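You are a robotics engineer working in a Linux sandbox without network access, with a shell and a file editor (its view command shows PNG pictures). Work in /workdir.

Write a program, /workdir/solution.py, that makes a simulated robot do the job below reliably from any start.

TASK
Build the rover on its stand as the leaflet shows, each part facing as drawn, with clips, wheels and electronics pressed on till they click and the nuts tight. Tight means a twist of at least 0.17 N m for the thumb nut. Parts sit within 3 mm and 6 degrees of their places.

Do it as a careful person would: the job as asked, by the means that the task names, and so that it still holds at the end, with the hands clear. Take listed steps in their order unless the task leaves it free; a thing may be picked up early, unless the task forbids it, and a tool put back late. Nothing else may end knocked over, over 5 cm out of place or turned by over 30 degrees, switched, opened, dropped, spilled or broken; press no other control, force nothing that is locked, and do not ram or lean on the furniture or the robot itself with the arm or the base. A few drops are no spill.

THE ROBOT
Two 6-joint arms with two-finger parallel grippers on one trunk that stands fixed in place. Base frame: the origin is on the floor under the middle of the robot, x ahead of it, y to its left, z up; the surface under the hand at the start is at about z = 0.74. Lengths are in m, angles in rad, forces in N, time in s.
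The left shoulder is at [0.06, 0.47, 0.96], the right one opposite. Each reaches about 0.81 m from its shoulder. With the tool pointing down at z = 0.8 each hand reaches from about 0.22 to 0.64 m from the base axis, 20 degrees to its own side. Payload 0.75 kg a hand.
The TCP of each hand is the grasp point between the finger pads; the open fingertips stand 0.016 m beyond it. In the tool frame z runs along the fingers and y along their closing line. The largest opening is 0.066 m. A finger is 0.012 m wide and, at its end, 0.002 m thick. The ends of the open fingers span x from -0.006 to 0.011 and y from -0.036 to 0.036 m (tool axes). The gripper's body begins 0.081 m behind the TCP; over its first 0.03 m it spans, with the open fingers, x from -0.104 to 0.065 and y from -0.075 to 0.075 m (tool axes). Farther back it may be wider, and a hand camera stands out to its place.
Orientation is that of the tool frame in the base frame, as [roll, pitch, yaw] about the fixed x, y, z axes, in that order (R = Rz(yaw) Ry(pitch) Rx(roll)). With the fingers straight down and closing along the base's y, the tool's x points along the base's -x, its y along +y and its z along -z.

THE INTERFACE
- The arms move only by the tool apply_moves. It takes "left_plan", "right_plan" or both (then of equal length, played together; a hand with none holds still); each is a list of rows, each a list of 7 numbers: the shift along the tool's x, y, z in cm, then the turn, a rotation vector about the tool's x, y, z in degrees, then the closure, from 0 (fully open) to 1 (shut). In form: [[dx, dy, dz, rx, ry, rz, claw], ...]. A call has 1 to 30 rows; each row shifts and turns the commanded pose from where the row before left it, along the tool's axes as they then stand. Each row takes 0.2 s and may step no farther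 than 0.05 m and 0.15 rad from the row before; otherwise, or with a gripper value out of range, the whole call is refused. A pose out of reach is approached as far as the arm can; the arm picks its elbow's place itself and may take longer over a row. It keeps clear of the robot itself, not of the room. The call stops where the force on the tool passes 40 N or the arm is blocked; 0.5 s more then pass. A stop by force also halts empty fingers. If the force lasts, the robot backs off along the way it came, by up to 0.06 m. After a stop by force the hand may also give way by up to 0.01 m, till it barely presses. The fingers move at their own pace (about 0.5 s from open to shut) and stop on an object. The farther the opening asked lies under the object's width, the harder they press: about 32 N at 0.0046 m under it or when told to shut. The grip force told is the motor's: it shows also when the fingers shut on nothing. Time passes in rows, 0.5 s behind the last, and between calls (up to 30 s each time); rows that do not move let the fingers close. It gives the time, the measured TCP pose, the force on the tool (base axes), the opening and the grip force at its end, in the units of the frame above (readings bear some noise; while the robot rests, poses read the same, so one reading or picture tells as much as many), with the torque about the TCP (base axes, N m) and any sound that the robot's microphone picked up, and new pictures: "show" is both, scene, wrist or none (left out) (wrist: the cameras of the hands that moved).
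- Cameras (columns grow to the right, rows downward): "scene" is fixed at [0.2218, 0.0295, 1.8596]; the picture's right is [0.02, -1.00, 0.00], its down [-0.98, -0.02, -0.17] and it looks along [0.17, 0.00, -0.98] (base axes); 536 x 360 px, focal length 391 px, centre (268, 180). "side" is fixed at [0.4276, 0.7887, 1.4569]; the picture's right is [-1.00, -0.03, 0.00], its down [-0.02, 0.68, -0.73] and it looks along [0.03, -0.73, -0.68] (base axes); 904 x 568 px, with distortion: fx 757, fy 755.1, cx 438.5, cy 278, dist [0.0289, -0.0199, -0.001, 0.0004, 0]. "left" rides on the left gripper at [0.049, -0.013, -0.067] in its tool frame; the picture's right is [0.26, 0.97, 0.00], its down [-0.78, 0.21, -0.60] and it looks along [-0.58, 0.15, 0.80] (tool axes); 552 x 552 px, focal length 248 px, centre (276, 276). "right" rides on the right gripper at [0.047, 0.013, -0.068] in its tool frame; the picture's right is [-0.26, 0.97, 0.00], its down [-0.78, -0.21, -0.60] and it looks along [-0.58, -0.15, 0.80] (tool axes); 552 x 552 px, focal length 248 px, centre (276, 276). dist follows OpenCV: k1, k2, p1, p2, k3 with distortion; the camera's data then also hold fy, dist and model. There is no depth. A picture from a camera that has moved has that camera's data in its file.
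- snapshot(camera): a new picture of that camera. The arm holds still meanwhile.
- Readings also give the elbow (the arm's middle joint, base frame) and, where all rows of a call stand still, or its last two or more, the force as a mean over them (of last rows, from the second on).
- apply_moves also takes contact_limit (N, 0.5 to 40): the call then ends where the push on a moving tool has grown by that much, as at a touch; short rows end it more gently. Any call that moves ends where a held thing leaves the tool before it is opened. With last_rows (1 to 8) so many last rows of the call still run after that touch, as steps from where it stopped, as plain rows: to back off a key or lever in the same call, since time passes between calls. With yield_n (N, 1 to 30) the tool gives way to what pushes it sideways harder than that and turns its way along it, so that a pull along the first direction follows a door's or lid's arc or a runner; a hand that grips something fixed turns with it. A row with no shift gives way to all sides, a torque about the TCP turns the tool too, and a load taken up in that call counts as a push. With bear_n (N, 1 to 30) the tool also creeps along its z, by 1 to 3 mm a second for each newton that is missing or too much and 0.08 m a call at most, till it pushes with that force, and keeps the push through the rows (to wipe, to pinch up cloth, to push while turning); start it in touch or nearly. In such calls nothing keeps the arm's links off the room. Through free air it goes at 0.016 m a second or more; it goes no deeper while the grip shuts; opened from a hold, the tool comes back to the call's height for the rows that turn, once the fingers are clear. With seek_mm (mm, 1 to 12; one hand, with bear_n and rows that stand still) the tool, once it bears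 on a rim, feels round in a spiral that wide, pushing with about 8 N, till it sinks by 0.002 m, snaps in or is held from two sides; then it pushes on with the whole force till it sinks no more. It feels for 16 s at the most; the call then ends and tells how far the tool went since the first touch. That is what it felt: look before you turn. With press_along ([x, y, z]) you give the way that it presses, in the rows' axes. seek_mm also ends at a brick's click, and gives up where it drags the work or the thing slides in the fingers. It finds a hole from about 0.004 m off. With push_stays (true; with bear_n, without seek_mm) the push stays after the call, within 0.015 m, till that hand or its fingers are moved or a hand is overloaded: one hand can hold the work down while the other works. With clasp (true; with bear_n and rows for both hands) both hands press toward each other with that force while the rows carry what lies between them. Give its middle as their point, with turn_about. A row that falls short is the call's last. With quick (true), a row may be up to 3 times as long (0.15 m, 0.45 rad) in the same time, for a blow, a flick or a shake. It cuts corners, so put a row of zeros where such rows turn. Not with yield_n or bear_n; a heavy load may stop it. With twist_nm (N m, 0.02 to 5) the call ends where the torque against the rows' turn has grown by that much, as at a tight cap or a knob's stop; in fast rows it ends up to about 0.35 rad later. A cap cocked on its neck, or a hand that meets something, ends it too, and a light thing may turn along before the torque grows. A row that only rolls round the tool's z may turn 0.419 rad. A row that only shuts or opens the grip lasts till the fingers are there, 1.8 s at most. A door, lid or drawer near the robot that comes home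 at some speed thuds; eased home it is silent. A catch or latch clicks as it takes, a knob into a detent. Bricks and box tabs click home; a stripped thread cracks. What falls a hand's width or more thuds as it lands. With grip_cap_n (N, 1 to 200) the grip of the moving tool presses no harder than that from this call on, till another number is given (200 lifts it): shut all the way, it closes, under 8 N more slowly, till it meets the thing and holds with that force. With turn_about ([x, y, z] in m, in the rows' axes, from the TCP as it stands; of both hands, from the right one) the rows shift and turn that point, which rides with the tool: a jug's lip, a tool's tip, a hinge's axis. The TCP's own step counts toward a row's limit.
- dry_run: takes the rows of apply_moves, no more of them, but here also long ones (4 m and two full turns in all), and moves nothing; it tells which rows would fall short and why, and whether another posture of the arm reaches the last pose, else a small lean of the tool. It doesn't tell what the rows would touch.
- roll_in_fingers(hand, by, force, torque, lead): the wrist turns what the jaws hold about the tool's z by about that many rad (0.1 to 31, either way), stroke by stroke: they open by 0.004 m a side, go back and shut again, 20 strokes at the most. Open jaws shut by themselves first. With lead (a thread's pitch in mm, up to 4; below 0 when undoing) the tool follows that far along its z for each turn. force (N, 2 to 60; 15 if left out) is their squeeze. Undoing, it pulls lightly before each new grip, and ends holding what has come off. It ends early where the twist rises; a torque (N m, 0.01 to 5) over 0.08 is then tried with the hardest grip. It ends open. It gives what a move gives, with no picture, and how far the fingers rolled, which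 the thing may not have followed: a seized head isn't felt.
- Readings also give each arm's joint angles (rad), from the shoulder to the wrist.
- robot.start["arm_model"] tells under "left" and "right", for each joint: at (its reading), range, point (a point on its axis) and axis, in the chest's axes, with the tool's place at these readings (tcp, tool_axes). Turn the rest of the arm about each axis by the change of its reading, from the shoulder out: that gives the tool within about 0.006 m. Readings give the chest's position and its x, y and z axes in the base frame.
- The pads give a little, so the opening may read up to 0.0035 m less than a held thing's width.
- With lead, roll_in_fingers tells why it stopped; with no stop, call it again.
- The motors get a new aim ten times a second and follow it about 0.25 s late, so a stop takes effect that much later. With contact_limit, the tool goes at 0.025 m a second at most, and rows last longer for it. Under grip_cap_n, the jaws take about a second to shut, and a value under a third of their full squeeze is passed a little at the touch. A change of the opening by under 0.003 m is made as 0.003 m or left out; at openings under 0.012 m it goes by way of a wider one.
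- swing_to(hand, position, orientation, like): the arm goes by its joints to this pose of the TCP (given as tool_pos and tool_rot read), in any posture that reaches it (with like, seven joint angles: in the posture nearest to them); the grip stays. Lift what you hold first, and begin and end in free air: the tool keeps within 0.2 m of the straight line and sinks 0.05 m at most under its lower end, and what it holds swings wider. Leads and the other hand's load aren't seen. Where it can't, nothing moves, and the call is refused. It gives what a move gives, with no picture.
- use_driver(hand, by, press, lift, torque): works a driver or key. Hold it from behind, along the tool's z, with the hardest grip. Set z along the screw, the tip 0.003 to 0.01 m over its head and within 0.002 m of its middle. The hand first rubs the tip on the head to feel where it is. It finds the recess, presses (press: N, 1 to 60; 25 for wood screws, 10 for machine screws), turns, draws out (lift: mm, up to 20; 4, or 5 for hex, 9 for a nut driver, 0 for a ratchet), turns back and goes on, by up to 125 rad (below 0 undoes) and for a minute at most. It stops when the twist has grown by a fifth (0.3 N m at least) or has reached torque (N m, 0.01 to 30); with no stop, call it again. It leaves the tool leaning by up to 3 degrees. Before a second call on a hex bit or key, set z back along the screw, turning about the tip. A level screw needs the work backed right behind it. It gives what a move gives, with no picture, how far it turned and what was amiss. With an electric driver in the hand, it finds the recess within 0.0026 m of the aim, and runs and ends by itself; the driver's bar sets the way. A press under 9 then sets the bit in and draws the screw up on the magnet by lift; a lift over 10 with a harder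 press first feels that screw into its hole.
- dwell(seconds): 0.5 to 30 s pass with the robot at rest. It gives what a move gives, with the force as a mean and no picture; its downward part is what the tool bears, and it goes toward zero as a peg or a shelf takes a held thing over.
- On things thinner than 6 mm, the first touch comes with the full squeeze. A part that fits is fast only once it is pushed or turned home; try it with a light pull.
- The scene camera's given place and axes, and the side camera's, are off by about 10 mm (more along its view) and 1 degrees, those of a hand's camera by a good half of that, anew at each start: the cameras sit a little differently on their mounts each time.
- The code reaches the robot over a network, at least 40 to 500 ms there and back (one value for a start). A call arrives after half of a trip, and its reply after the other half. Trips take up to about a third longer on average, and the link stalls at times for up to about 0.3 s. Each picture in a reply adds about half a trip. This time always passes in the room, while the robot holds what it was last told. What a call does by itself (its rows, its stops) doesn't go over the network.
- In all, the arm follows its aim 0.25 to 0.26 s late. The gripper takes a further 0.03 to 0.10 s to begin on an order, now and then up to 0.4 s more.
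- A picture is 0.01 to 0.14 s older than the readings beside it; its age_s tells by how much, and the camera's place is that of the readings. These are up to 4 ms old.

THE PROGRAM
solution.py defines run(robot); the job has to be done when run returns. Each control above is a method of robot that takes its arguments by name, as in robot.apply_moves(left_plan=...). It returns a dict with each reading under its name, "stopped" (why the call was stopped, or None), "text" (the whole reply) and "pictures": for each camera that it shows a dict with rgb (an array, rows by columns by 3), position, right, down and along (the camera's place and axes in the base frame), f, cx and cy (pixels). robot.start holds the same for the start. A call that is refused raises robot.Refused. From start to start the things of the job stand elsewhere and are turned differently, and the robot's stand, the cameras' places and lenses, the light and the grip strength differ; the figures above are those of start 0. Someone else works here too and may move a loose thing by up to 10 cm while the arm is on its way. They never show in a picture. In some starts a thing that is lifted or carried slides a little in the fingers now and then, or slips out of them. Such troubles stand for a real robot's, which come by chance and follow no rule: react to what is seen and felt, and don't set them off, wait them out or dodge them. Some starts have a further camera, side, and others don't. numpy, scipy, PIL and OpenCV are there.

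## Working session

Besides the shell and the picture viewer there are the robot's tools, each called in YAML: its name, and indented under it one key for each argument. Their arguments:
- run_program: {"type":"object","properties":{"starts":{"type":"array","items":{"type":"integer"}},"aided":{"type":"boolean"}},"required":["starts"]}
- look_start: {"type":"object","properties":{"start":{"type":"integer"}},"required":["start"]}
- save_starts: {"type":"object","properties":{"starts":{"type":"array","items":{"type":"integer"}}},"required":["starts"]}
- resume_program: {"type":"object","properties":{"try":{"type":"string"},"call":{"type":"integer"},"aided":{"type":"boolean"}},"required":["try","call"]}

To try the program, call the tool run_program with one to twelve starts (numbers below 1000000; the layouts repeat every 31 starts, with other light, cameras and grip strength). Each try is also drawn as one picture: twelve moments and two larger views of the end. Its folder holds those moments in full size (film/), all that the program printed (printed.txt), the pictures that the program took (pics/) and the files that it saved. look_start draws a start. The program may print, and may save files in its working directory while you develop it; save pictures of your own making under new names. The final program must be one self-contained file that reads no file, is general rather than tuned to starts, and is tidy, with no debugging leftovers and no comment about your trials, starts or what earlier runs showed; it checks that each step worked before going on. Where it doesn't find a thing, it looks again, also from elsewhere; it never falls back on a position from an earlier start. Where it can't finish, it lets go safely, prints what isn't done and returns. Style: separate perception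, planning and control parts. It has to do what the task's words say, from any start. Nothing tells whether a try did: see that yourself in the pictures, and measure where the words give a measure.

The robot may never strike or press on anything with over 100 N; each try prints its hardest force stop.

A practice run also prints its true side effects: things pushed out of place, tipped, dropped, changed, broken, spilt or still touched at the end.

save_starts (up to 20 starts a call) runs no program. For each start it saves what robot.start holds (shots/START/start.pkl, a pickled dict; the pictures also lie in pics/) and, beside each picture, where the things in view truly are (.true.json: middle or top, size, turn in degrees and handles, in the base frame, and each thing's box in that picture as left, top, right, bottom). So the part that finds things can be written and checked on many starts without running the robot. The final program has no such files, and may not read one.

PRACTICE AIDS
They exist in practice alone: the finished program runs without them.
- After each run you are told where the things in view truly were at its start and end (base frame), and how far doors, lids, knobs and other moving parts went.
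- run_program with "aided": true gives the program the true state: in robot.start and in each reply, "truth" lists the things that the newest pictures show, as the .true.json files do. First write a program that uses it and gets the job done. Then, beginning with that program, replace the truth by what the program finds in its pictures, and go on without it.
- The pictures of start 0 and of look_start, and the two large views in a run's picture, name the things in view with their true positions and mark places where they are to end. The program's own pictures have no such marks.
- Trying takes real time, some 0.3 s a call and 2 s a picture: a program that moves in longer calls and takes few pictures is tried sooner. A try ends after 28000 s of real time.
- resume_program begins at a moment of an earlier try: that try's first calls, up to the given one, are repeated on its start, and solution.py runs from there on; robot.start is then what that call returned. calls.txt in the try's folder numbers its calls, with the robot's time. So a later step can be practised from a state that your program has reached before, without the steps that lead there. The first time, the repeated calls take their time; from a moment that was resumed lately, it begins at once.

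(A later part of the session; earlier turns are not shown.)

```bash
cd /workdir; cat src/f_transfer.py
```

```text
# ======================================================================================
# Planning: grasps, and chains of transfers that bring a part to its seat
# ======================================================================================

STROKE_STEP = 8 * DEG


class Grasp:
    """One way to pinch a kind of part; T is the tool's pose in the part's frame."""

    def __init__(self, T, width, cost):
        self.T, self.width, self.cost = T, width, cost
        self.opening = min(OPENING, round(width + 11))


@functools.lru_cache(maxsize=None)
def grasps_of(kind, pinches=None):
    grasps, itself = [], Thing(kind.body, np.eye(4))
    for (middle, axis, width, cost), sign, step in itertools.product(pinches or kind.pinches, SIDES, range(72)):
        y, z = sign * np.array(axis), rot(step * 5 * DEG * np.array(axis)) @ turn_onto(EX, np.array(axis)) @ EY
        R = np.c_[np.cross(y, z), y, z]
        grasp = Grasp(pose(middle - R @ PAD, R), width, cost)
        if kind is WHEEL and z[2] > -0.6 or kind.axle is EZ and sign < 0:
            continue
        if (clearance(Thing(gripper_shape("left", grasp.opening), grasp.T), itself) > 0.6
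                and clearance(Thing(gripper_shape("left", round(width)), grasp.T), itself) > -0.8):
            grasps.append(grasp)
    return grasps


class Stop:
    """A pose in which a part is taken up or put down: on the table, or in a seat on a host at a known pose.

    becomes: the stop into which a part sinks when it is let go here.
    """

    def __init__(self, T, seat=None, twists=(0,), becomes=None):
        self.T, self.seat, self.twists, self.becomes = T if seat is None else T @ seat.T, seat, twists, becomes or self
        self.way = -EZ if seat is None else T[:3, :3] @ seat.way
        self.out = -self.way * (25 if seat is None else seat.depth + 5)

    def poses(self, kind):
        """The part's poses that will do here, and their costs. Closing fingers may twist a loose part a little."""
        poses = [spin(angle * EZ, apply(self.T, kind.shape.centre)) @ self.T @ kind.symmetries for angle in self.twists]
        return np.vstack(poses), np.repeat(np.abs(self.twists) * 15, len(kind.symmetries))


def stop_of(part):
    """The stop at which a part is now."""
    if part.seat:
        return Stop(part.T @ inv(part.seat.T), part.seat)
    return Stop(part.T, None, np.arange(-2, 3) * 7 * DEG if part.kind.axle is None else (0,))


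def parking_spots(kind, obstacles, table, shoulders):
    """Roomy places on the table: some that both arms reach, and some that suit each one."""
    cell, corner = 5.0, np.array([150.0, -750.0])
    free = np.zeros((300, 150), np.uint8)

    def paint(points, value):
        cv2.fillConvexPoly(free, cv2.convexHull(np.rint((points[:, :2] - corner) / cell).astype(np.int32)), value)

    paint(table, 1)
    inside = cv2.distanceTransform(free, cv2.DIST_L2, 5) * cell
    free[:] = 1
    for thing in obstacles:
        paint(apply(thing.T, thing.shape.corners), 0)
    room = np.minimum(cv2.distanceTransform(free, cv2.DIST_L2, 5) * cell, np.where(inside > 0, inside + 25, 0))
    spots = np.moveaxis(np.mgrid[:300, :150][::-1], 0, -1) * cell + corner
    reach = np.linalg.norm(spots[..., None, :] - np.array(shoulders)[:, :2], axis=-1)
    least = np.sort(kind.shape.high - kind.shape.low)[1] / 2 + 8
    worth = np.where(room > least, np.minimum(room - kind.shape.radius, 35), -np.inf)
    chosen = []
    for awkward, count in ((reach.max(-1) - 540, 4), (np.abs(reach[..., 0] - 430) - 60, 3), (np.abs(reach[..., 1] - 430) - 60, 3)):
        score = worth - 0.4 * np.maximum(awkward, 0) - 0.02 * np.abs(spots[..., 1])
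        for _ in range(count):
            best = np.unravel_index(score.argmax(), score.shape)
            if np.isfinite(score[best]):
                chosen.append(spots[best])
                score = np.where(np.linalg.norm(spots - spots[best], axis=-1) < 45, -np.inf, score)
    return chosen


def parking_stops(kind, spots):
    stops = []
    for spot, (number, rest) in itertools.product(spots, enumerate(kind.rests)):
        for T in kind.headings(rest, 18):
            stops.append(Stop(placed(T, *spot, 0)))
            if number in kind.leans:
                stops.append(Stop(kind.grounded(stops[-1].T @ spin(kind.leans[number], kind.shape.centre)), becomes=stops[-1]))
    return stops


class Visit:
    """A hand at a stop: with which grasp, in which tool pose, and which loose parts are in its way."""

    def __init__(self, stop, arm, grasp, T, blockers):
        self.stop, self.arm, self.grasp, self.T, self.blockers = stop, arm, grasp, T, blockers

    def space(self, kind):
        """What the hand and the part take up there."""
        return [Thing(gripper_shape(self.arm.hand, self.grasp.opening), self.T), Thing(kind.body, self.stop.T)]


class Transfers:
    """Searches for the cheapest chain of transfers, testing for collisions only what seems worth it.

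    Stops come in the order: start, parking stops, goals. A hold is an arm with a grasp.
    """

    TRANSFER, BLOCKER, UNTESTED = 3.0, 7.0, 0.3

    def __init__(self, kind, holds, start, parking, goals, room, keep_out):
        self.kind, self.holds, self.room, self.keep_out = kind, holds, room, keep_out
        self.stops, self.goals = [start] + parking + goals, len(goals)
        self.becomes = np.array([self.stops.index(stop.becomes) for stop in self.stops])
        self.grips = np.array([grasp.T for _, grasp in holds])
        self.cost = [self.estimate(stop) + self.UNTESTED for stop in self.stops]
        self.edges, self.tested, self.fits = np.array([cost.min(0) for cost in self.cost]), {}, {}
        self.prices = np.array([grasp.cost for _, grasp in holds]) + self.TRANSFER

    def estimate(self, stop):
        """The cost of each symmetry and hold at a stop, as far as reach and the table decide it."""
        poses, extra = stop.poses(self.kind)
        tools = poses[:, None] @ self.grips
        cost = np.full(tools.shape[:2], np.inf, np.float32)
        for arm in {arm for arm, _ in self.holds}:
            usable = [a is arm and (grasp.cost < CARRY_ONLY or not stop.seat) for a, grasp in self.holds]
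            chosen = (tools[..., 2, 2] < -0.4) & (np.abs(tools[..., 2, 1]) < 0.3) & usable
            T = tools[chosen]
            raised = T.copy()
            raised[:, :3, 3] += stop.out + 8 * EZ
            q, above = arm.chain.solve(T), arm.chain.solve(raised)
            bulk = np.vstack([solid.corners for solid in gripper_shape(arm.hand, 30).solids[4:]])
            height = (T[:, 2, :3] @ bulk.T).min(1, initial=np.inf) + T[:, 2, 3] - TABLE_Z
            sight = unit(PAD - arm.calibration.mount()[:3, 3])
            own = (arm.chain.strain(q) + arm.chain.strain(above) / 2 + 1.5 * (1 + T[:, 2, 2]) + 10 * T[:, 2, 1] ** 2
                   + (0.2 if stop.seat is None else 0.6) * (1 - (T[:, 2, :3] @ sight) ** 2))
            for failed in arm.failures:
                own = own + 2 * np.exp(-(((T - failed) * [1.7, 1.7, 1.7, 0.025]) ** 2).sum((1, 2)))
            cost[chosen] = np.where((height > 6) & (np.abs(q - above).max(1) < 0.8), own, np.inf)
        return cost + extra[:, None]

    def toll(self, things, least, room):
        """The cost of tight room around things, and the loose parts that touch them. At worst they may graze the stand."""
        cost, blockers = 0.0, set()
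        for thing in things:
            for obstacle, distance in room.within(thing, 8):
                if distance >= least:
                    cost = max(cost, 1.5 * ((8 - distance) / 8) ** 2)
                elif obstacle.part is not None and obstacle.part.loose():
                    blockers.add(obstacle.part)
                elif obstacle.part is not None and obstacle.part.kind is STAND and distance > least - 4.5:
                    cost = max(cost, 6 + least - distance)
                else:
                    return np.inf, set()
        return cost + self.BLOCKER * len(blockers), blockers

    def test(self, number, symmetry, hold):
        stop, (arm, grasp) = self.stops[number], self.holds[hold]
        if number not in self.fits:
            parked = [Thing(self.kind.body, stop.T)] if 0 < number < len(self.stops) - self.goals else []
            self.fits[number] = self.toll(parked, 5, self.room)
            self.cost[number] += self.fits[number][0] + self.toll(parked, 8, self.keep_out)[0]
            self.edges[number] = self.cost[number].min(0)
            return
        T, shape = stop.poses(self.kind)[0][symmetry] @ grasp.T, gripper_shape(arm.hand, grasp.opening)
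        height = height_over_table(Thing(shape, T))
        cost, blockers = np.inf, set()
        if height > 0.7:
            cost, blockers = self.toll([Thing(shape, pose(rise * EZ) @ T) for rise in (0, 18, 45)], 1.0, self.room)
        self.cost[number][symmetry, hold] += cost + 0.3 * max(0.0, 3 - height) - self.UNTESTED
        self.edges[number, hold] = self.cost[number][:, hold].min()
        self.tested[number, symmetry, hold] = Visit(stop, arm, grasp, T, blockers | self.fits[number][1])

    def cheapest(self, in_hand, fewest):
        """The cost and the stop and hold of each visit of the best chain by the costs known so far."""
        reached, rounds, best = np.r_[0, np.full(len(self.stops) - 1, np.inf)], [], (np.inf, [])
        for count in range(1, 5):
            taking = reached[:, None] + self.edges[self.becomes]
            if in_hand and count == 1:
                taking[0] = np.r_[0, np.full(len(self.holds) - 1, np.inf)]
            origin = taking.argmin(0)
            putting = taking.min(0) + self.prices + self.edges
            rounds.append((origin, putting.argmin(1)))
            reached = putting.min(1)
            stop = len(self.stops) - self.goals + reached[-self.goals:].argmin()
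            if count >= fewest and reached[stop] < best[0]:
                best = (reached[stop], [])
                for origins, holds in rounds[::-1]:
                    hold = holds[stop]
                    best[1][:0] = [(self.becomes[origins[hold]], hold), (stop, hold)]
                    stop = origins[hold]
            reached[0] = reached[-self.goals:] = np.inf
            if reached.min() + self.TRANSFER > best[0]:
                break
        return best

    def search(self, in_hand=False, fewest=1):
        """The cost and the visits of the best chain. in_hand: the first hold has the part already."""
        for _ in range(2500):
            cost, chain = self.cheapest(in_hand, fewest)
            keys = [(stop, self.cost[stop][:, hold].argmin(), hold) for stop, hold in chain[in_hand:]]
            open_keys = [key for key in keys if key not in self.tested]
            if not open_keys:
                return cost, [self.tested[key] for key in keys]
            for key in open_keys:
                self.test(*key)
        return np.inf, []


def plan_pinch(arms, part, obstacles, pinches=None):
    """The cost and the visits for pinching a part where it is, among these obstacles."""
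    holds = [(arm, grasp) for arm in arms for grasp in grasps_of(part.kind, pinches)]
    stop, room = stop_of(part), Room(obstacles)
    return Transfers(part.kind, holds, stop, [], [stop], room, room).search()


def plan_fetch(world, arms, part):
    """The visits for catching a part across its middle at any heading, with the fingers clear of it till they shut."""
    spot = Part(SPOT, pose([*part.middle()[:2], max(part.middle()[2], TABLE_Z + 8)]))
    return plan_pinch(arms, spot, world.obstacles(part) + [Thing(part.body, part.T)])[1]


def plan_transfers(world, arms, part, goals, holder=None, aside=False, keep_out=()):
    """The visits that bring a part to one of the goals. holder: the arm that has it; aside: by way of the table."""
    holds = [(arm, grasp) for arm in arms for grasp in grasps_of(part.kind)]
    if holder:
        holds.insert(0, (holder, Grasp(inv(part.T), part.width, 0)))
    obstacles, keep_out = world.obstacles(part), [*world.unsafe(), *keep_out]
    start, rooms = Stop(np.eye(4)) if holder else stop_of(part), (Room(obstacles), Room(keep_out))
    cost, visits = (np.inf, []) if aside else Transfers(part.kind, holds, start, [], goals, *rooms).search(bool(holder))
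    if cost > 2 * Transfers.TRANSFER + 1:
        shoulders = [arm.chain.shoulder for arm in arms]
        spots = parking_spots(part.kind, obstacles + keep_out, world.table, shoulders)
        search = Transfers(part.kind, holds, start, parking_stops(part.kind, spots), goals, *rooms)
        cost, visits = search.search(bool(holder), 1 + aside)
        if cost > 3 * Transfers.TRANSFER + 10:
            fixed = [thing for thing in obstacles if thing.part is None or not thing.part.loose()]
            spots += parking_spots(part.kind, fixed + keep_out, world.table, shoulders)[:4]
            search = Transfers(part.kind, holds, start, parking_stops(part.kind, spots), goals, *rooms)
            cost, visits = search.search(bool(holder), 1 + aside)
    note("plan", part.kind.name, round(float(cost), 1), *[f"| {v.arm.hand[0]} w{v.grasp.width:.0f} {v.stop.T[:3, 3].round()} tilt {angle_between(v.T[:3, 2], -EZ) / DEG:.0f} {[b.kind.name for b in v.blockers] or ''}" for v in visits])  #D
    return cost, visits


def plan_unloading(world, arm):
    """A tool pose in which a load, however it hangs in the fingers, is just over a free place; or None."""
    obstacles, tool = world.obstacles(), arm.tool()
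    router = Router(arm.chain, arm.bodies(), Room(obstacles))
    spots = parking_spots(arm.held.kind, obstacles + world.unsafe(), world.table, [arm.chain.shoulder] * 2)
    for spot, yaw in itertools.product(spots, (0, 30, -30, 60, -60, 90, -90, 135, -135, 180)):
        T = spin(yaw * DEG * EZ) @ tool
        height = min(height_over_table(Thing(body.shape, T @ body.T)) for body in arm.bodies())
        T = pose([*spot - apply(T @ arm.held.T, arm.held.shape.centre)[:2], 2 - height]) @ T
        q = arm.chain.solve(np.array([T, pose(20 * EZ) @ T]))
        if arm.chain.allows(q).all() and router.margin(q, 1) >= 1:
            return T
    return None


def plan_stroke(world, arms, nut):
    """The arm and its tool's poses, a step of turning apart and in the nut's frame, for the best stroke to screw it on."""
    room, best = Room(world.obstacles(nut)), (np.inf, None, None)
    for arm, grasp in itertools.product(arms, grasps_of(NUT)):
        if grasp.T[2, 2] > -0.45 or grasp.cost:
            continue
        tools = np.array([spin(-k * STROKE_STEP * EZ) @ pose(EZ) @ grasp.T for k in range(70)])
        q = arm.chain.solve(nut.T @ tools)
        strain = np.maximum(arm.chain.strain(q), arm.chain.strain(arm.chain.solve(pose(30 * EZ) @ nut.T @ tools)))

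        @functools.lru_cache(maxsize=None)
        def clear(k, opening, rise):
            return room.around(Thing(gripper_shape(arm.hand, opening), pose(rise * EZ) @ nut.T @ tools[k]), 1.5) >= 1.5

        windows = [(5 / (j - i) ** 0.7 + strain[i:j + 1].mean() + 0.2 * strain[i:j + 1].max() + 1 + grasp.T[2, 2], i, j)
                   for i in range(45) for j in range(i + 3, i + 26) if np.abs(np.diff(q[i:j + 1], axis=0)).max() < 0.4]
        for cost, i, j in sorted(windows):
            if cost >= best[0]:
                break
            if all(clear(k % 45, 24, -1) and clear(k % 45, 32, 9) for k in range(i, j + 1)) and clear(i, 32, -1):
                best = (cost, arm, tools[i:j + 1])
    note("stroke", round(best[0], 2), best[1] and (best[1].hand, len(best[2]), round(angle_between(best[2][0][:3, 2], -EZ) / DEG)))  #D
    return best[1:]
```

```bash
cd /workdir; cat src/i_handling.py
```

```text
class Fitting:
    """A held part on its way into a seat."""

    def __init__(self, visit, host):
        self.arm, self.load, self.seat, self.host = visit.arm, visit.arm.held, visit.stop.seat, host
        self.within = inv(host.T) @ self.load.kind.nearest(host.T @ self.seat.T, visit.T @ self.load.T)
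        self.way = host.T[:3, :3] @ self.seat.way
        self.tips, self.planned = apply(inv(self.within) @ self.seat.T, self.seat.tips), visit.T

    def tip(self):
        """The middle of the points that touch first, in the tool's frame."""
        return apply(self.load.T, self.tips.mean(0))

    def aim(self, short, aside=0, turn=0.0):
        """The tool's pose with the part so far short of home, shifted aside and turned about its way."""
        home = self.host.T @ self.within
        return pose(aside - self.way * short) @ spin(turn * self.way, apply(home, self.tips.mean(0))) @ home @ inv(self.load.T)

    def onward(self, start, distance):
        """The tool's pose, turned as at a start, with the tips so much farther along their way than they are now."""
        return pose(apply(self.arm.tool(), self.tip()) + self.way * distance - apply(start, self.tip())) @ start

    def push(self, force):
        return force * self.host.T[:3, :3] @ (self.seat.way + self.seat.lean)

    def strayed(self):
        """Whether the part has shifted so much in the fingers that the hand would leave its planned way."""
        miss = gap(self.planned @ pose(PAD), self.aim(0) @ pose(PAD))
        return norm(miss[:3]) > 9 or norm(miss[3:]) > 12 * DEG

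    def misses(self):
        return apply(self.host.T @ self.within, self.tips) - apply(self.arm.tool() @ self.load.T, self.tips)

    def short(self):
        """How far the hindmost tip is from home."""
        return (self.misses() @ self.way).max()

    def aside(self):
        miss = self.misses().mean(0)
        return self.way * (self.way @ miss) - miss


class Handler(Station):
    """Takes parts up and puts them down or into their seats."""

    def pinpoint(self, picture, part):
        """Makes sure that a part is where the map has it, or finds it close by."""
        poses = [spin(angle * DEG * EZ, part.middle()) @ part.T for angle in (0, -12, 12)]
        others = [other for other in self.world.parts if other is not part]
        results = []
        for T in [part.T] + [T for _, T in match_poses(picture, part.shape, poses, 12, others)[:2]]:
            trial = Part(part.kind, T)
            fit = Fit([(picture, trial)], [Finder.tie(trial)], others).run(6, 400)
            results.append((fit.quality(trial)[0] + 0.05 * (T is part.T), trial.T))
        quality, T = max(results, key=lambda entry: entry[0])
        shift = np.abs(apply(T, part.shape.corners) - apply(part.kind.nearest(part.T, T), part.shape.corners)).max()
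        note("pinpoint", part.kind.name, round(quality, 2), round(shift, 1))  #D
        if quality < 0.35:
            part.absences = 9
            raise Trouble(f"the {part.kind.name} is not where it was")
        if shift > 2.5:
            self.world.moved(part, T)

    def close_on(self, visit, part, narrowest, widest):
        """Brings the open fingers around a part and shuts them. They have to stop between two openings."""
        arm, grip = visit.arm, inv(part.T) @ visit.T
        arm.set_opening(visit.grasp.opening)
        self.go(arm, straight(arm.chain, visit.T, 40 * EZ)[-1], still=2, show="wrist")
        picture = arm.picture()
        self.pinpoint(picture, part)
        self.world.observe(picture, part, True)
        note_look(self, arm, picture, part)  #D
        arm.close_in(part.T @ grip, PAD, -EZ, [16], show="wrist")
        self.look(arm, part)
        arm.reach_in(part.T @ grip, [10, 4, 0])
        arm.set_opening(0, show="wrist")
        if not narrowest < arm.opening < widest:
            arm.failures.append(arm.tool())
            arm.set_opening(visit.grasp.opening)
            arm.glide(pose(visit.stop.out) @ arm.tool())
            part.absences = 9
            raise Trouble(f"the {part.kind.name} is not properly between the fingers")

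    def lift(self, visit, part, grip):
        """Makes a pinched part the hand's load and raises it, after drawing it out from under the rover if need be."""
        arm = visit.arm
        self.world.remove(part)
        arm.held = Load(part.kind, inv(arm.tool()) @ part.T, grip, arm.opening + 1)
        arm.held.refused = visit.grasp.cost >= CARRY_ONLY
        arm.held.settle(arm.picture(), self.world.parts)
        rover = Room([other.solid() for other in self.world.parts if other.seat or other.kind is STAND])
        if part.seat is None and Router(arm.chain, arm.bodies()[1:], rover).headroom(arm.tool(), 0 * EZ) < 3:
            arm.glide(pose(self.router(arm).sidestep(arm.tool())) @ arm.tool())
        arm.glide(pose(1.2 * visit.stop.out) @ arm.tool(), show="wrist")
        self.look(arm)

    def take(self, visit, part):
        grasp = visit.grasp
        square = inv(part.T) @ part.kind.nearest(part.T, visit.T @ inv(grasp.T)) @ grasp.T
        widest = max(width for _, axis, width, _ in part.kind.pinches if abs(axis @ grasp.T[:3, 1]) > 0.9 and width < grasp.opening)
        self.close_on(visit, part, grasp.width - 5.5, widest + 2.5)
        self.lift(visit, part, square)

    def fetch(self, visit, part):
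        """Catches a part however it lies, and lays it down where the hands get at it well."""
        grip = inv(part.T) @ visit.T
        self.close_on(visit, part, 2.5, OPENING)
        self.lift(visit, part, grip)
        self.unload(visit.arm)

    def let_go(self, arm, opening, seat=None, levels=None):
        """Opens the fingers and lifts the hand. Returns the part that it leaves."""
        arm.relax()
        part = Part(arm.held.kind, arm.tool() @ arm.held.T, seat, levels)
        arm.set_opening(opening)
        arm.held = None
        self.world.parts.append(part)
        arm.glide(pose(35 * EZ) @ arm.tool(), show="wrist")
        return part

    def park(self, visit):
        arm = visit.arm
        goal = arm.held.kind.nearest(visit.stop.T, visit.T @ arm.held.T)
        self.go(arm, straight(arm.chain, goal @ inv(arm.held.T), 18 * EZ)[-1], still=2, show="wrist")
        self.look(arm)
        arm.close_in(goal @ inv(arm.held.T), PAD, -EZ, [6])
        arm.glide(pose(-2 * EZ) @ goal @ inv(arm.held.T))
        part = self.let_go(arm, visit.grasp.opening)
        part.T = part.kind.settled(part.T)
        picture = arm.picture()
        self.pinpoint(picture, part)
        self.world.observe(picture, part, True)
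        note_look(self, arm, picture, part)  #D

    def rehearse(self, visit):
        """Looks at a host with the empty hand, from where a large load will hide it."""
        arm, seat = visit.arm, visit.stop.seat
        arm.set_opening(visit.grasp.opening)
        self.go(arm, straight(arm.chain, visit.T, (seat.depth + 8) * EZ)[-1], still=2, show="wrist")
        self.look(arm, self.world.of(seat.host)[0], True)

    def unload(self, arm):
        """Lays a load down as it hangs in the fingers, and looks how it came to lie."""
        T = plan_unloading(self.world, arm)
        if T is None:
            raise Trouble(f"there is no room to lay the {arm.held.kind.name} down")
        self.go(arm, arm.chain.solve(pose(20 * EZ) @ T))
        arm.close_in(T, PAD, -EZ, [10, 4, 0])
        part = self.let_go(arm, arm.opening + 12)
        self.world.remove(part)
        self.search_around(part.middle())

    def gauge(self, fitting):
        """Looks how far the held part is from home. One that tips the rover by a shallow seat's rim has not got in at all."""
        picture = self.look(fitting.arm, fitting.host)[0]
        if fitting.seat.kind in (BATTERY, MOTOR) and self.world.tipped(picture):
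            return fitting.seat.depth
        return fitting.short()

    def enter(self, fitting, aside, turn):
        """Nears a seat and feels whether the held part goes in."""
        arm, depth, rim, way = fitting.arm, fitting.seat.depth, fitting.seat.rim, fitting.way
        arm.close_in(fitting.aim(depth, aside, turn), fitting.tip(), way, [11, 7], show="wrist")
        self.look(arm, fitting.host)
        self.check_pose(fitting)
        arm.close_in(fitting.aim(depth, aside, turn), fitting.tip(), way, [4.5, 2])
        note("before", fitting.misses().mean(0), gap(arm.tool(), fitting.aim(depth))[3:] / DEG)  #D
        if fitting.seat.fix == "squeeze":
            arm.glide(fitting.aim(rim - 3, aside, turn), step=1.5, push=fitting.push(1.5), show="wrist")
        else:
            arm.glide(fitting.aim(rim - 7, aside, turn), step=2.5, show="wrist")
        short = self.gauge(fitting)
        note("probe", aside, round(turn / DEG, 1), fitting.misses().mean(0), fitting.misses() @ way, arm.force)  #D
        return short < rim - (1.2 if fitting.seat.fix == "squeeze" else 2.3)

    @staticmethod
    def check_pose(fitting):
        if fitting.strayed():
            raise Trouble(f"the {fitting.seat.kind.name} has shifted in the fingers")

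    def slide(self, fitting):
        """Moves a part that has entered its seat on, as far as it goes without force. Returns whether that is home.

        A wheel goes by short steps and a light push, as a long step that is held up would tip the rover.
        """
        arm, seat, start = fitting.arm, fitting.seat, fitting.aim(0)
        end = seat.slack - 2 if seat.fix == "screw" else 1.5 if seat.fix == "squeeze" else 0
        stride, push = (3, fitting.push(1.5)) if seat.fix == "squeeze" else (12, None)
        short, before = fitting.short(), np.inf
        while end + 1 < short < before - stride / 6 and norm(fitting.aside()) < 4.5 and not arm.clicked():
            arm.glide(fitting.onward(start, min(stride, short - end + 3)), step=stride / 4, push=push, show="wrist")
            short, before = self.gauge(fitting), short
            note("advance", fitting.misses().mean(0), fitting.misses() @ fitting.way, arm.force)  #D
        return short < seat.slack

    def press(self, fitting):
        """Pushes harder and harder till the part clicks or something gives way."""
        arm, seat = fitting.arm, fitting.seat
        arm.aim, rest, start = arm.reading, arm.posture(), apply(arm.tool(), PAD)
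        for force in (6, 9, 12, 16, 20, 25):
            if arm.clicked() or norm(apply(arm.tool(), PAD) - start) > seat.slack + 2:
                break
            arm.follow([rest], 2, push=fitting.push(force))
            note("push", force, arm.force, apply(arm.tool(), PAD) - start)  #D

    def back_out(self, fitting):
        """Draws the held part straight out of its seat."""
        arm = fitting.arm
        arm.glide(pose(fitting.way * min(fitting.short() - fitting.seat.depth - 16, 0)) @ arm.tool(), show="wrist")

    def insert(self, fitting):
        """Brings a held part home in its seat, trying places around the likeliest one."""
        arm, seat, presses = fitting.arm, fitting.seat, 0
        for aside, turn in search_pattern(fitting.way, norm(np.ptp(fitting.tips, axis=0)), 1.5 if seat.kind is WHEEL else 0.9):
            if self.enter(fitting, aside, turn) and self.slide(fitting):
                if seat.fix != "click":
                    return
                self.press(fitting)
                presses += 1
            if seat.fix in ("click", "squeeze") and arm.clicked():
                return
            if presses == 2:
                break
            self.back_out(fitting)
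            self.look(arm, fitting.host, True)
        arm.held.refused = True
        arm.failures.append(fitting.planned)
        raise Trouble(f"the {seat.kind.name} does not go home in its seat")

    def misfit(self, part, pictures):
        """How well pictures show a part near its seat, its pose, and how far off that is as a share of what is allowed."""
        host, others = self.world.of(part.seat.host)[0], [other for other in self.world.parts if other is not part]
        home, results = part.kind.nearest(host.T @ part.seat.T, part.T), []
        for T, reach, favour in ((home, 3, 0.05), (part.T, 8, 0)):
            trial = Part(part.kind, T)
            fit = Fit([(picture, trial) for picture in pictures], [Tie(trial, reach / 2, reach * 0.6 * DEG)], others).run(reach, 400)
            results.append((fit.quality(trial)[0] + favour, trial.T))
        quality, T = max(results, key=lambda entry: entry[0])
        miss = gap(home, part.kind.nearest(T, home))
        note("misfit", part.kind.name, len(pictures), round(quality, 2), miss * [1, 1, 1, 57, 57, 57])  #D
        return quality, T, max(norm(miss[:3]) / 3, norm(miss[3:]) / (6 * DEG))

    def confirm(self, arm, part, caught):
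        """Makes sure that a part that was let go sits in its seat; in doubt it looks from two more sides.

        caught: whether it was heard or felt to take hold, so that only clear pictures can tell otherwise.
        """
        host = self.world.of(part.seat.host)[0]
        pictures = [self.look(arm, host, True)[0]]
        quality, T, share = self.misfit(part, pictures)
        if quality < 0.42 or share > 0.7:
            outward = unit((part.middle() - arm.chain.shoulder) * [1, 1, 0])
            for side in SIDES:
                picture = self.view(arm, part.middle(), 140, unit(0.5 * outward + 0.6 * side * np.cross(EZ, outward) - EZ))
                if picture:
                    self.world.observe(picture, host, True)
                    note_look(self, arm, picture, host)  #D
                    pictures.append(picture)
            quality, T, share = self.misfit(part, pictures)
        if quality < (0.15 if caught else 0.33):
            self.world.remove(part)
            self.search_around(part.middle())
            raise Trouble(f"the {part.kind.name} is not in its seat")
        if share > (1.6 if caught else 1) and quality > 0.33:
            part.levels = [T]
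            self.world.moved(part, T)
            raise Trouble(f"the {part.kind.name} sits askew")

    def mount(self, visit):
        arm, seat, host = visit.arm, visit.stop.seat, self.world.of(visit.stop.seat.host)[0]
        fitting, arm.sounds = Fitting(visit, host), ""
        self.check_pose(fitting)
        self.go(arm, straight(arm.chain, fitting.aim(seat.depth + 12), 10 * EZ)[-1], still=2, show="wrist")
        self.look(arm, host, True)
        self.check_pose(fitting)
        try:
            self.insert(fitting)
        except Trouble:
            if arm.gripping() and not arm.clicked():
                arm.relax()
                self.back_out(fitting)
                raise
        note("seated", fitting.misses().mean(0))  #D
        part = self.let_go(arm, visit.grasp.opening, seat, [host.T @ seat.T])
        if seat.fix in ("screw", "squeeze"):
            self.look(arm, host, True)
        else:
            self.confirm(arm, part, arm.clicked())
            part.fast = seat.fix == "drop" or arm.clicked()

    def overhang(self, arm, wheel):
        """How much farther than usual a wheel, which may droop, stands out on its shaft."""
        host, others = self.world.of(CHASSIS)[0], [other for other in self.world.parts if other is not wheel]
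        picture, results = self.look(arm, host)[0], []
        home = host.T @ wheel.seat.T
        for out, droop in ((2, 0), (6, 0), (10, 0), (6, 16), (10, 12), (10, 24)):
            trial = Part(WHEEL, home @ pose(out * EX, rot(droop * DEG * EY)))
            fit = Fit([(picture, trial)], [Tie(trial, 3, 6 * DEG)], others).run(8, 400)
            results.append((fit.quality(trial)[0], apply(inv(home) @ trial.T, WHEEL.body.corners)[:, 0].max() - 17))
        quality, overhang = max(results)
        note("overhang", round(quality, 2), round(overhang, 1))  #D
        if quality < 0.35:
            self.confirm(arm, wheel, False)
            raise Trouble("the wheel is hard to make out")
        return max(overhang, 0)

    def squeeze(self, wheel):
        """Presses a wheel home by pinching it together with its motor, which leaves the rover at rest."""
        host = self.world.of(wheel.seat.host)[0]
        home = Part(WHEEL, host.T @ wheel.seat.T)
        visits = plan_pinch(self.arms, home, self.world.obstacles(), WHEEL_AND_MOTOR)[1]
        if not visits:
            raise Trouble("no hand can press the wheel on")
        arm, grip = visits[0].arm, inv(host.T) @ visits[0].T
        arm.set_opening(OPENING)
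        self.go(arm, straight(arm.chain, host.T @ grip, 45 * EZ)[-1], still=2, show="wrist")
        outward = pose(self.overhang(arm, wheel) * home.T[:3, 0])
        arm.close_in(outward @ host.T @ grip, PAD, -EZ, [40, 28, 17], show="wrist")
        self.look(arm, host)
        arm.reach_in(host.T @ grip, [16, 10, 4, 0])
        note("at squeeze", apply(host.T @ grip, PAD) - apply(arm.tool(), PAD), arm.hand, round(angle_between(grip[:3, 2], -EZ) / DEG))  #D
        arm.sounds = ""
        arm.set_opening(0)
        note("squeezed", apply(host.T @ grip, PAD) - apply(arm.tool(), PAD), arm.opening)  #D
        clicked, flush = arm.clicked(), 47 < arm.opening < 50
        arm.set_opening(OPENING)
        arm.glide(pose(45 * EZ) @ arm.tool(), show="wrist")
        self.confirm(arm, wheel, clicked)
        if not clicked and not flush:
            raise Trouble("the wheel does not click")
        wheel.fast = True

    def regrip(self, arm, nut, height, path):
        """Takes the open fingers along a path over a nut on its post, and shuts them on it at the end."""
        arm.glide(*(pose((height + 11) * EZ) @ nut.T @ tool for tool in path), step=5, turn=0.15, show="wrist")
        self.look(arm, nut)
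        arm.reach_in(pose(height * EZ) @ nut.T @ path[-1], [8, 5, 2.5, 0] if arm.lost else [4, 0])
        arm.set_opening(0)
        if abs(arm.opening - 22.6) > 2.5:
            raise Trouble("the thumb nut is not properly between the fingers")

    def screw(self, nut):
        """Turns a nut down its post till the twist rises, tightens it, and feels once more that it holds."""
        arm, stroke = plan_stroke(self.world, self.arms, nut)
        if arm is None:
            raise Trouble("no hand can turn the thumb nut")
        arm.set_opening(32)
        self.go(arm, straight(arm.chain, nut.T @ stroke[0], 25 * EZ)[-1], still=2, show="wrist")
        self.look(arm, nut, True)
        arm.close_in(nut.T @ stroke[0], PAD, -EZ, [19])
        stage, at = 0, 0
        while stage < 3:
            if nut.turned > 1.6 * THREAD_TURN:
                raise Trouble("the thumb nut does not get tight")
            height = max(THREAD_TURN - nut.turned, 0) * THREAD_LEAD + (nut.levels[0] - nut.T)[2, 3] - 0.5
            self.regrip(arm, nut, height, stroke[at::-1])
            poses = pose((height - 1) * EZ) @ nut.T @ stroke[1:]
            stalled = arm.wind(poses[:5], TIGHT_TWIST) if stage == 1 else arm.wind(poses, SEATED_TWIST)
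            at = int(np.argmin([norm(gap(nut.T @ tool, arm.tool())[3:]) for tool in stroke]))
            nut.turned += at * STROKE_STEP
            stage = stage + 1 if stage == 1 or stalled and nut.turned > 0.8 * THREAD_TURN else 0
            note("turn", round(nut.turned, 1), stalled, stage, at, apply(pose(height * EZ) @ nut.T @ stroke[at], PAD) - apply(arm.tool(), PAD), round(arm.opening, 1), [(t['yaw'], t['centre'][2]) for t in arm.reply.get('truth', []) if 'nut' in t['name'] and norm(t['centre'][:2] - nut.T[:2, 3] / 1000) < 0.02])  #D
            arm.set_opening(32)
        arm.glide(pose(30 * EZ) @ arm.tool(), show="wrist")
        self.look(arm, nut)
        self.confirm(arm, nut, True)
        nut.fast = True
```

```bash
cd /workdir; cat src/j_build.py; cat src/h_job.py
```

```text
class Builder(Handler):
    """Works through the leaflet."""

    def __init__(self, robot):
        super().__init__(robot)
        self.seats = [seat for step in assembly_steps() for seat in step]
        self.clearings, self.searches, self.prepared, self.retired = collections.Counter(), 0, False, False

    def host_pose(self, kind):
        """Where a host is, or where it will be."""
        seated = [part for part in self.world.of(kind) if not part.loose()]
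        seat = next((seat for seat in self.seats if seat.kind is kind), None)
        return seated[0].T if seated else self.host_pose(seat.host) @ seat.T

    def goals(self, seats):
        return [Stop(self.host_pose(seat.host), seat) for seat in seats]

    def filled(self, seat):
        return any(part.seat is seat and part.fast for part in self.world.parts)

    def open_seats(self, kind):
        return [seat for seat in self.seats if seat.kind is kind and not self.filled(seat)]

    def holder(self):
        return next((arm for arm in self.arms if arm.held), None)

    def put_aside(self, part, keep_out=(), depth=0):
        """Moves a part to a free place from which it can later go to its seat."""
        goals = self.goals(self.open_seats(part.kind))
        _, visits = plan_transfers(self.world, self.arms, part, goals, aside=True, keep_out=keep_out)
        if not visits:
            self.rescue(part, depth)
            raise Trouble(f"there was no way to put the {part.kind.name} aside")
        if self.make_way(part, visits[:2], keep_out, depth + 1):
            self.take(visits[0], part)
            self.park(visits[1])

    def rescue(self, part, depth=0):
        """Looks closely at a part for which there is no plan; if it is still there, fetches it to a better place."""
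        self.search_around(part.middle(), part)
        visits = plan_fetch(self.world, self.arms, part) if part in self.world.parts and part.loose() else []
        if visits and self.make_way(part, visits, (), depth + 1):
            self.fetch(visits[0], part)

    def make_way(self, part, visits, keep_out=(), depth=0):
        """True if nothing is in the way of the visits; otherwise it puts one thing aside."""
        blockers = [blocker for visit in visits for blocker in visit.blockers if blocker is not part]
        if blockers and depth > 2:
            raise Trouble("too many things are in the way")
        if blockers:
            self.put_aside(blockers[0], [*keep_out, *(thing for visit in visits for thing in visit.space(part.kind))], depth)
        return not blockers

    def endangered(self, part):
        """Whether a loose part lies where the rover is to be, or where it will be out of the hands' reach in its turn."""
        kinds, stand = [seat.kind for seat in self.seats], self.world.of(STAND)[0]
        earlier = self.seats[:kinds.index(part.kind)]
        if not earlier or norm(part.middle() - stand.middle()) > 260:
            return False
        if clearance(part.solid(), Thing(rover_shadow(len(earlier) >= kinds.index(WHEEL)), stand.T)) < 8:
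            return True
        fixed = [thing for thing in self.world.obstacles() if thing.part is None or not thing.part.loose()]
        rover = [Thing(seat.kind.body, self.host_pose(seat.host) @ seat.T) for seat in earlier if not self.filled(seat)]
        return plan_pinch(self.arms, part, fixed + rover)[0] >= plan_pinch(self.arms, part, fixed)[0] + 4

    def clear_stand(self):
        """True if no loose part is endangered by the rover; otherwise it puts one aside, in four tries at most."""
        for part in self.world.parts:
            if part.loose() and self.clearings[part] < 4:
                self.clearings[part] += 1
                if self.endangered(part):
                    self.put_aside(part)
                    return False
                self.clearings[part] = 4
        return True

    def choose(self, seat):
        """The part that is easiest to bring to a seat, and the visits for that. One that sits there amiss comes first."""
        if not self.candidates(seat):
            self.take_stock([seat.kind])
        best, goals = (np.inf, [], None), self.goals([seat])
        for part in sorted(self.candidates(seat), key=lambda part: part.middle()[1] * np.sign(seat.T[0, 3])):
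            if best[0] > 2 * Transfers.TRANSFER:
                best = min(best, (*plan_transfers(self.world, self.arms, part, goals), part), key=lambda entry: entry[0])
        if not best[1]:
            for part in self.candidates(seat):
                self.rescue(part)
            raise Trouble(f"no {seat.kind.name} could be brought to its seat")
        return best[2], best[1]

    def candidates(self, seat):
        parts = self.world.of(seat.kind)
        return [part for part in parts if part.seat is seat] or [part for part in parts if part.loose()]

    def put(self, visit):
        if visit.stop.seat:
            self.mount(visit)
        else:
            self.park(visit)

    def go_on_with(self, arm, seat):
        """Finds a new way for a part that is still in a hand."""
        load, due = arm.held, arm.held.kind is seat.kind
        goals = self.goals([seat] if due else self.open_seats(load.kind))
        visits = []
        if not load.absences and not arm.slipped():
            visits = plan_transfers(self.world, self.arms, load, goals, arm, load.refused or not due)[1]
        if visits and not visits[0].blockers:
            self.put(visits[0])
        else:
            self.unload(arm)

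    def advance(self, seat):
        """Makes one transfer toward filling a seat."""
        if self.holder():
            return self.go_on_with(self.holder(), seat)
        self.update_map()
        for part in self.world.parts:
            if part.seat is seat and seat.fix in ("screw", "squeeze"):
                return self.screw(part) if seat.fix == "screw" else self.squeeze(part)
        if self.clear_stand():
            part, visits = self.choose(seat)
            if self.make_way(part, visits):
                if visits[1].stop.seat and part.kind in (CHASSIS, DECK) and part.loose():
                    self.rehearse(visits[1])
                self.take(visits[0], part)
                self.put(visits[1])

    def recover(self):
        """Gets the empty hands clear after a trouble, and looks for a part that has left the fingers."""
        for arm in self.arms:
            if arm.lost:
                arm.relax()
            if arm.held:
                arm.set_opening(0)
            dropped = arm.held is not None and not arm.gripping()
            if dropped:
                arm.held = None
            if arm.held is None and arm.closure == 1:
                arm.set_opening(arm.opening + 10)
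                arm.glide(pose(30 * EZ) @ arm.tool())
                arm.set_opening(max(arm.opening, 35))
            if dropped:
                self.search_around(apply(arm.tool(), PAD))

    def persist(self, step, done, patience):
        """Repeats a step till it has done its work, recovering from so many troubles. Returns whether it has."""
        troubled = False
        for _ in range(patience + 20):
            if done() or patience < 0:
                break
            try:
                if troubled:
                    self.recover()
                troubled = False
                step()
            except (Trouble, self.robot.Refused) as trouble:
                print(f"Trouble: {trouble}")
                note("TROUBLE", trouble)  #D
                troubled, patience = True, patience - 1
            if not troubled: checkpoint(self)  #D
        return done()

    def fill(self, seat):
        return self.persist(lambda: self.advance(seat), lambda: self.filled(seat), 8)

    def prepare(self):
        """Calibrates the arms and maps the table. A nut may lie hidden under the deck till that is taken away."""
        if not self.world.sightings:
            self.searches += 1
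            self.get_bearings(self.searches % 2 == 0)
        self.take_stock([*KIT, PEG_PLATE, SOCKET_BLOCK], (0, 1))
        self.take_stock(set(KIT) - {NUT}, (2,))
        self.prepared = True

    def retire(self):
        """Lays down what a hand still holds, and takes both hands away from the table."""
        self.recover()
        if self.holder():
            self.unload(self.holder())
        for arm in self.arms:
            self.go(arm, arm.home)
        self.retired = True

    def work(self):
        """Builds the rover as far as it can, and tells what is not done."""
        if self.persist(self.prepare, lambda: self.prepared, 3):
            all(self.fill(seat) for seat in self.seats)
        self.persist(self.retire, lambda: self.retired, 2)
        undone = [seat.kind.name for seat in self.seats if not self.filled(seat)]
        print("Not done: " + ", ".join(undone) if undone else "The rover is built.")


def run(robot):
    Builder(robot).work()


# ======================================================================================
# The job
# ======================================================================================

class Station:
    """Both arms and their map: looking and getting about."""

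    def __init__(self, robot):
        self.robot = robot
        self.arms = [Arm(robot, hand) for hand in HANDS]
        self.world = World([arm.calibration for arm in self.arms])

    def router(self, arm):
        return Router(arm.chain, arm.bodies(), Room(self.world.obstacles()))

    def go(self, arm, q, **options):
        """Takes an arm to a posture by a free way, after sending the other one home."""
        for other in self.arms:
            if other is not arm and np.abs(other.posture() - other.home).max() > 0.2 and q is not arm.home:
                self.go(other, other.home)
        legs = self.router(arm).route(arm.posture(), q)
        if legs is None:
            raise Trouble("no free way")
        if not arm.travel(legs, **options):
            raise Trouble("the arm was stopped on its way")

    def view(self, arm, target, distance, direction=-EZ, roll=None):
        """A picture of a point from about that far and that direction, or None if there is no such place."""
        router = self.router(arm)
        for q in viewpoints(arm.chain, arm.calibration.mount(), target, distance, direction, arm.posture(), roll)[:60]:
            if router.margin([q], 25) >= 25:
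                self.go(arm, q, still=2, show="wrist")
                return arm.picture()
        return None

    def look(self, arm, focus=None, thorough=False):
        """Updates what the hand holds and where the arm is from a new picture. Returns it and the parts' qualities."""
        picture = arm.picture()
        if arm.held:
            arm.held.absences = (arm.held.absences + 1) * (arm.held.follow(picture, self.world.parts) < 0.22)
            if arm.held.absences: note_look(self, arm, picture, focus); note("LOAD UNSEEN")  #D
            if arm.slipped() or arm.held.absences > 1:
                raise Trouble(f"the {arm.held.kind.name} has slipped")
        qualities = self.world.observe(picture, focus, thorough)
        note_look(self, arm, picture, focus)  #D
        return picture, qualities

    def overview(self, by_hand):
        """Pictures of the whole table, from the fixed cameras or from high up with the hands' ones."""
        if by_hand:
            views = [self.view(arm, np.array([520, 0, TABLE_Z]), 480, unit(0.45 * EX - EZ)) for arm in self.arms]
            return [picture for picture in views if picture]
        for arm in self.arms:
            arm.swing(arm.home)
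        cameras = [name for name in ("scene", "side") if name in self.robot.start["pictures"]]
        return [Picture(self.robot.snapshot(camera=name)["pictures"][name]) for name in cameras]

    def get_bearings(self, by_hand):
        """Finds the leaflet and the stand, and calibrates both arms on the stand."""
        pictures = self.overview(by_hand)
        leaflet = self.world.of(LEAFLET)[0] if self.world.of(LEAFLET) else find_leaflet(pictures)
        stand = leaflet and find_stand(pictures, [leaflet])
        if not stand:
            raise Trouble("the leaflet and the stand are not to be seen")
        note("leaflet", leaflet.T[:3, 3], "stand", stand.T[:3, 3])  #D
        self.world.parts = [leaflet, stand]
        self.world.table = np.vstack([stand.middle(), apply(leaflet.T, [(0, -200, 0), (0, 200, 0)])])
        for arm in self.arms:
            outward = unit((stand.middle() - arm.chain.shoulder) * [1, 1, 0])
            aside = np.cross(EZ, outward)
            views = [(260, 0.3, 0, 0), (230, 0.4, 0.5, 1.3), (230, 0.4, -0.5, -1.3), (230, 1.0, 0, 0), (220, 0.7, 0, 2.6)]
            pictures = [self.view(arm, stand.middle(), distance, unit(out * outward + side * aside - EZ), roll)
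                        for distance, out, side, roll in views]
            pictures = [picture for picture in pictures if picture]
            arm.calibration.find_fingers(pictures)
            for picture in pictures:
                picture.screen()
                quality = follow_up(picture, stand, 80, [leaflet])
                note("stand view", round(quality, 2), gap(picture.T, arm.calibration.camera(picture.reading)))  #D
                if quality > 0.4:
                    self.world.register(picture, 2, [stand])
                    self.world.adjust(5)
            if sum(sighting.calibration is arm.calibration for sighting in self.world.sightings) < 2:
                self.world.sightings = []
                raise Trouble("the stand is not where it seemed to be")

    def survey(self, round_number):
        """Pictures of the whole table; later rounds look from nearer and from other sides."""
        xs, ys, distance = ((290, 450, 600, 720), (70, 270, 470), 290)
        if round_number:
            xs, ys, distance = ((270, 400, 530, 660), (30 + 40 * round_number, 220, 380, 540), 215)
        pictures = []
        for arm in self.arms[::-1]:
            side = np.sign(arm.chain.shoulder[1])
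            for row, y in enumerate(ys):
                for x in xs[::(-1) ** row]:
                    direction = unit([0.35 * bool(round_number), (0, 0.35, -0.35)[round_number] * side, -1])
                    pictures.append(self.view(arm, np.array([x, y * side, TABLE_Z]), distance, direction))
        return [picture for picture in pictures if picture]

    def missing(self):
        """How many parts and holders of each kind are not on the map, the large ones first."""
        counts = {kind: KIT.get(kind, 1) - len(self.world.of(kind)) - sum(arm.holds(kind) for arm in self.arms)
                  for kind in sorted([*KIT, *HOLDERS], key=lambda kind: -kind.shape.radius)}
        return {kind: count for kind, count in counts.items() if count > 0}

    def take_stock(self, needed, rounds=(0, 1, 2)):
        """Looks over the table till all parts of the needed kinds are on the map."""
        for round_number in rounds:
            if not set(needed) & set(self.missing()):
                return
            finder = Finder(self.world, self.survey(round_number))
            finder.tighten(reach=6)
            for kind, count in self.missing().items():
                if finder.find(kind, count) and kind in (CHASSIS, DECK, MOTOR):
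                    finder.tighten()
            finder.tighten()

    def nearest_arm(self, point):
        return min(self.arms, key=lambda arm: norm(point - arm.chain.shoulder) + 500 * bool(arm.held))

    def search_around(self, spot, doubted=None):
        """Looks around a place from several sides, and enters what is missing from the map there.

        A doubted part stays on the map only if two of the pictures show it.
        """
        arm, target = self.nearest_arm(spot), np.array([*spot[:2], TABLE_Z])
        outward = unit((target - arm.chain.shoulder) * [1, 1, 0])
        shifts = [70 * rot(a * DEG * EZ) @ outward for a in (0, 120, 240)]
        pictures = [self.view(arm, target + shift, 225, unit(0.45 * outward - shift / 200 - EZ)) for shift in shifts]
        finder = Finder(self.world, [picture for picture in pictures + [self.view(arm, target, 180)] if picture])
        finder.tighten()
        readings = [sighting.reading for sighting in self.world.sightings if sighting.part is doubted]
        if doubted and sum(picture.reading is reading for picture in finder.pictures for reading in readings) < 2:
            self.world.remove(doubted)
        for kind, count in self.missing().items():
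            finder.find(kind, count)
        finder.tighten()

    def check_sides(self, wheel):
        """Looks at a wheel's sides till it is clear which one has the spokes."""
        near, votes = self.nearest_arm(wheel.middle()), 0.0
        sides = sorted((k * wheel.T[:3, 0] * [1, 1, 0] for k in SIDES), key=lambda side: side @ (near.chain.shoulder - wheel.middle()))
        for arm, side in itertools.product(sorted(self.arms, key=lambda arm: arm is not near), sides):
            picture = abs(votes) < 0.9 and self.view(arm, wheel.middle(), 180, unit(side - EZ))
            if picture and self.world.observe(picture, wheel, True).get(wheel, 0) > 0.4:
                votes += spoked_side(wheel, picture)
        if votes < 0:
            self.world.moved(wheel, wheel.T @ spin(np.pi * EZ))
        wheel.checked = True

    def update_map(self):
        """Finds again the parts that are not fast and that pictures no longer show in their places. Checks loose wheels."""
        for part in list(self.world.parts):
            if part.kind in KIT and not part.fast and part.absences >= 3:
                self.search_around(part.middle(), part)
        for wheel in self.world.of(WHEEL):
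            if wheel.loose() and not wheel.checked:
                self.check_sides(wheel)
```

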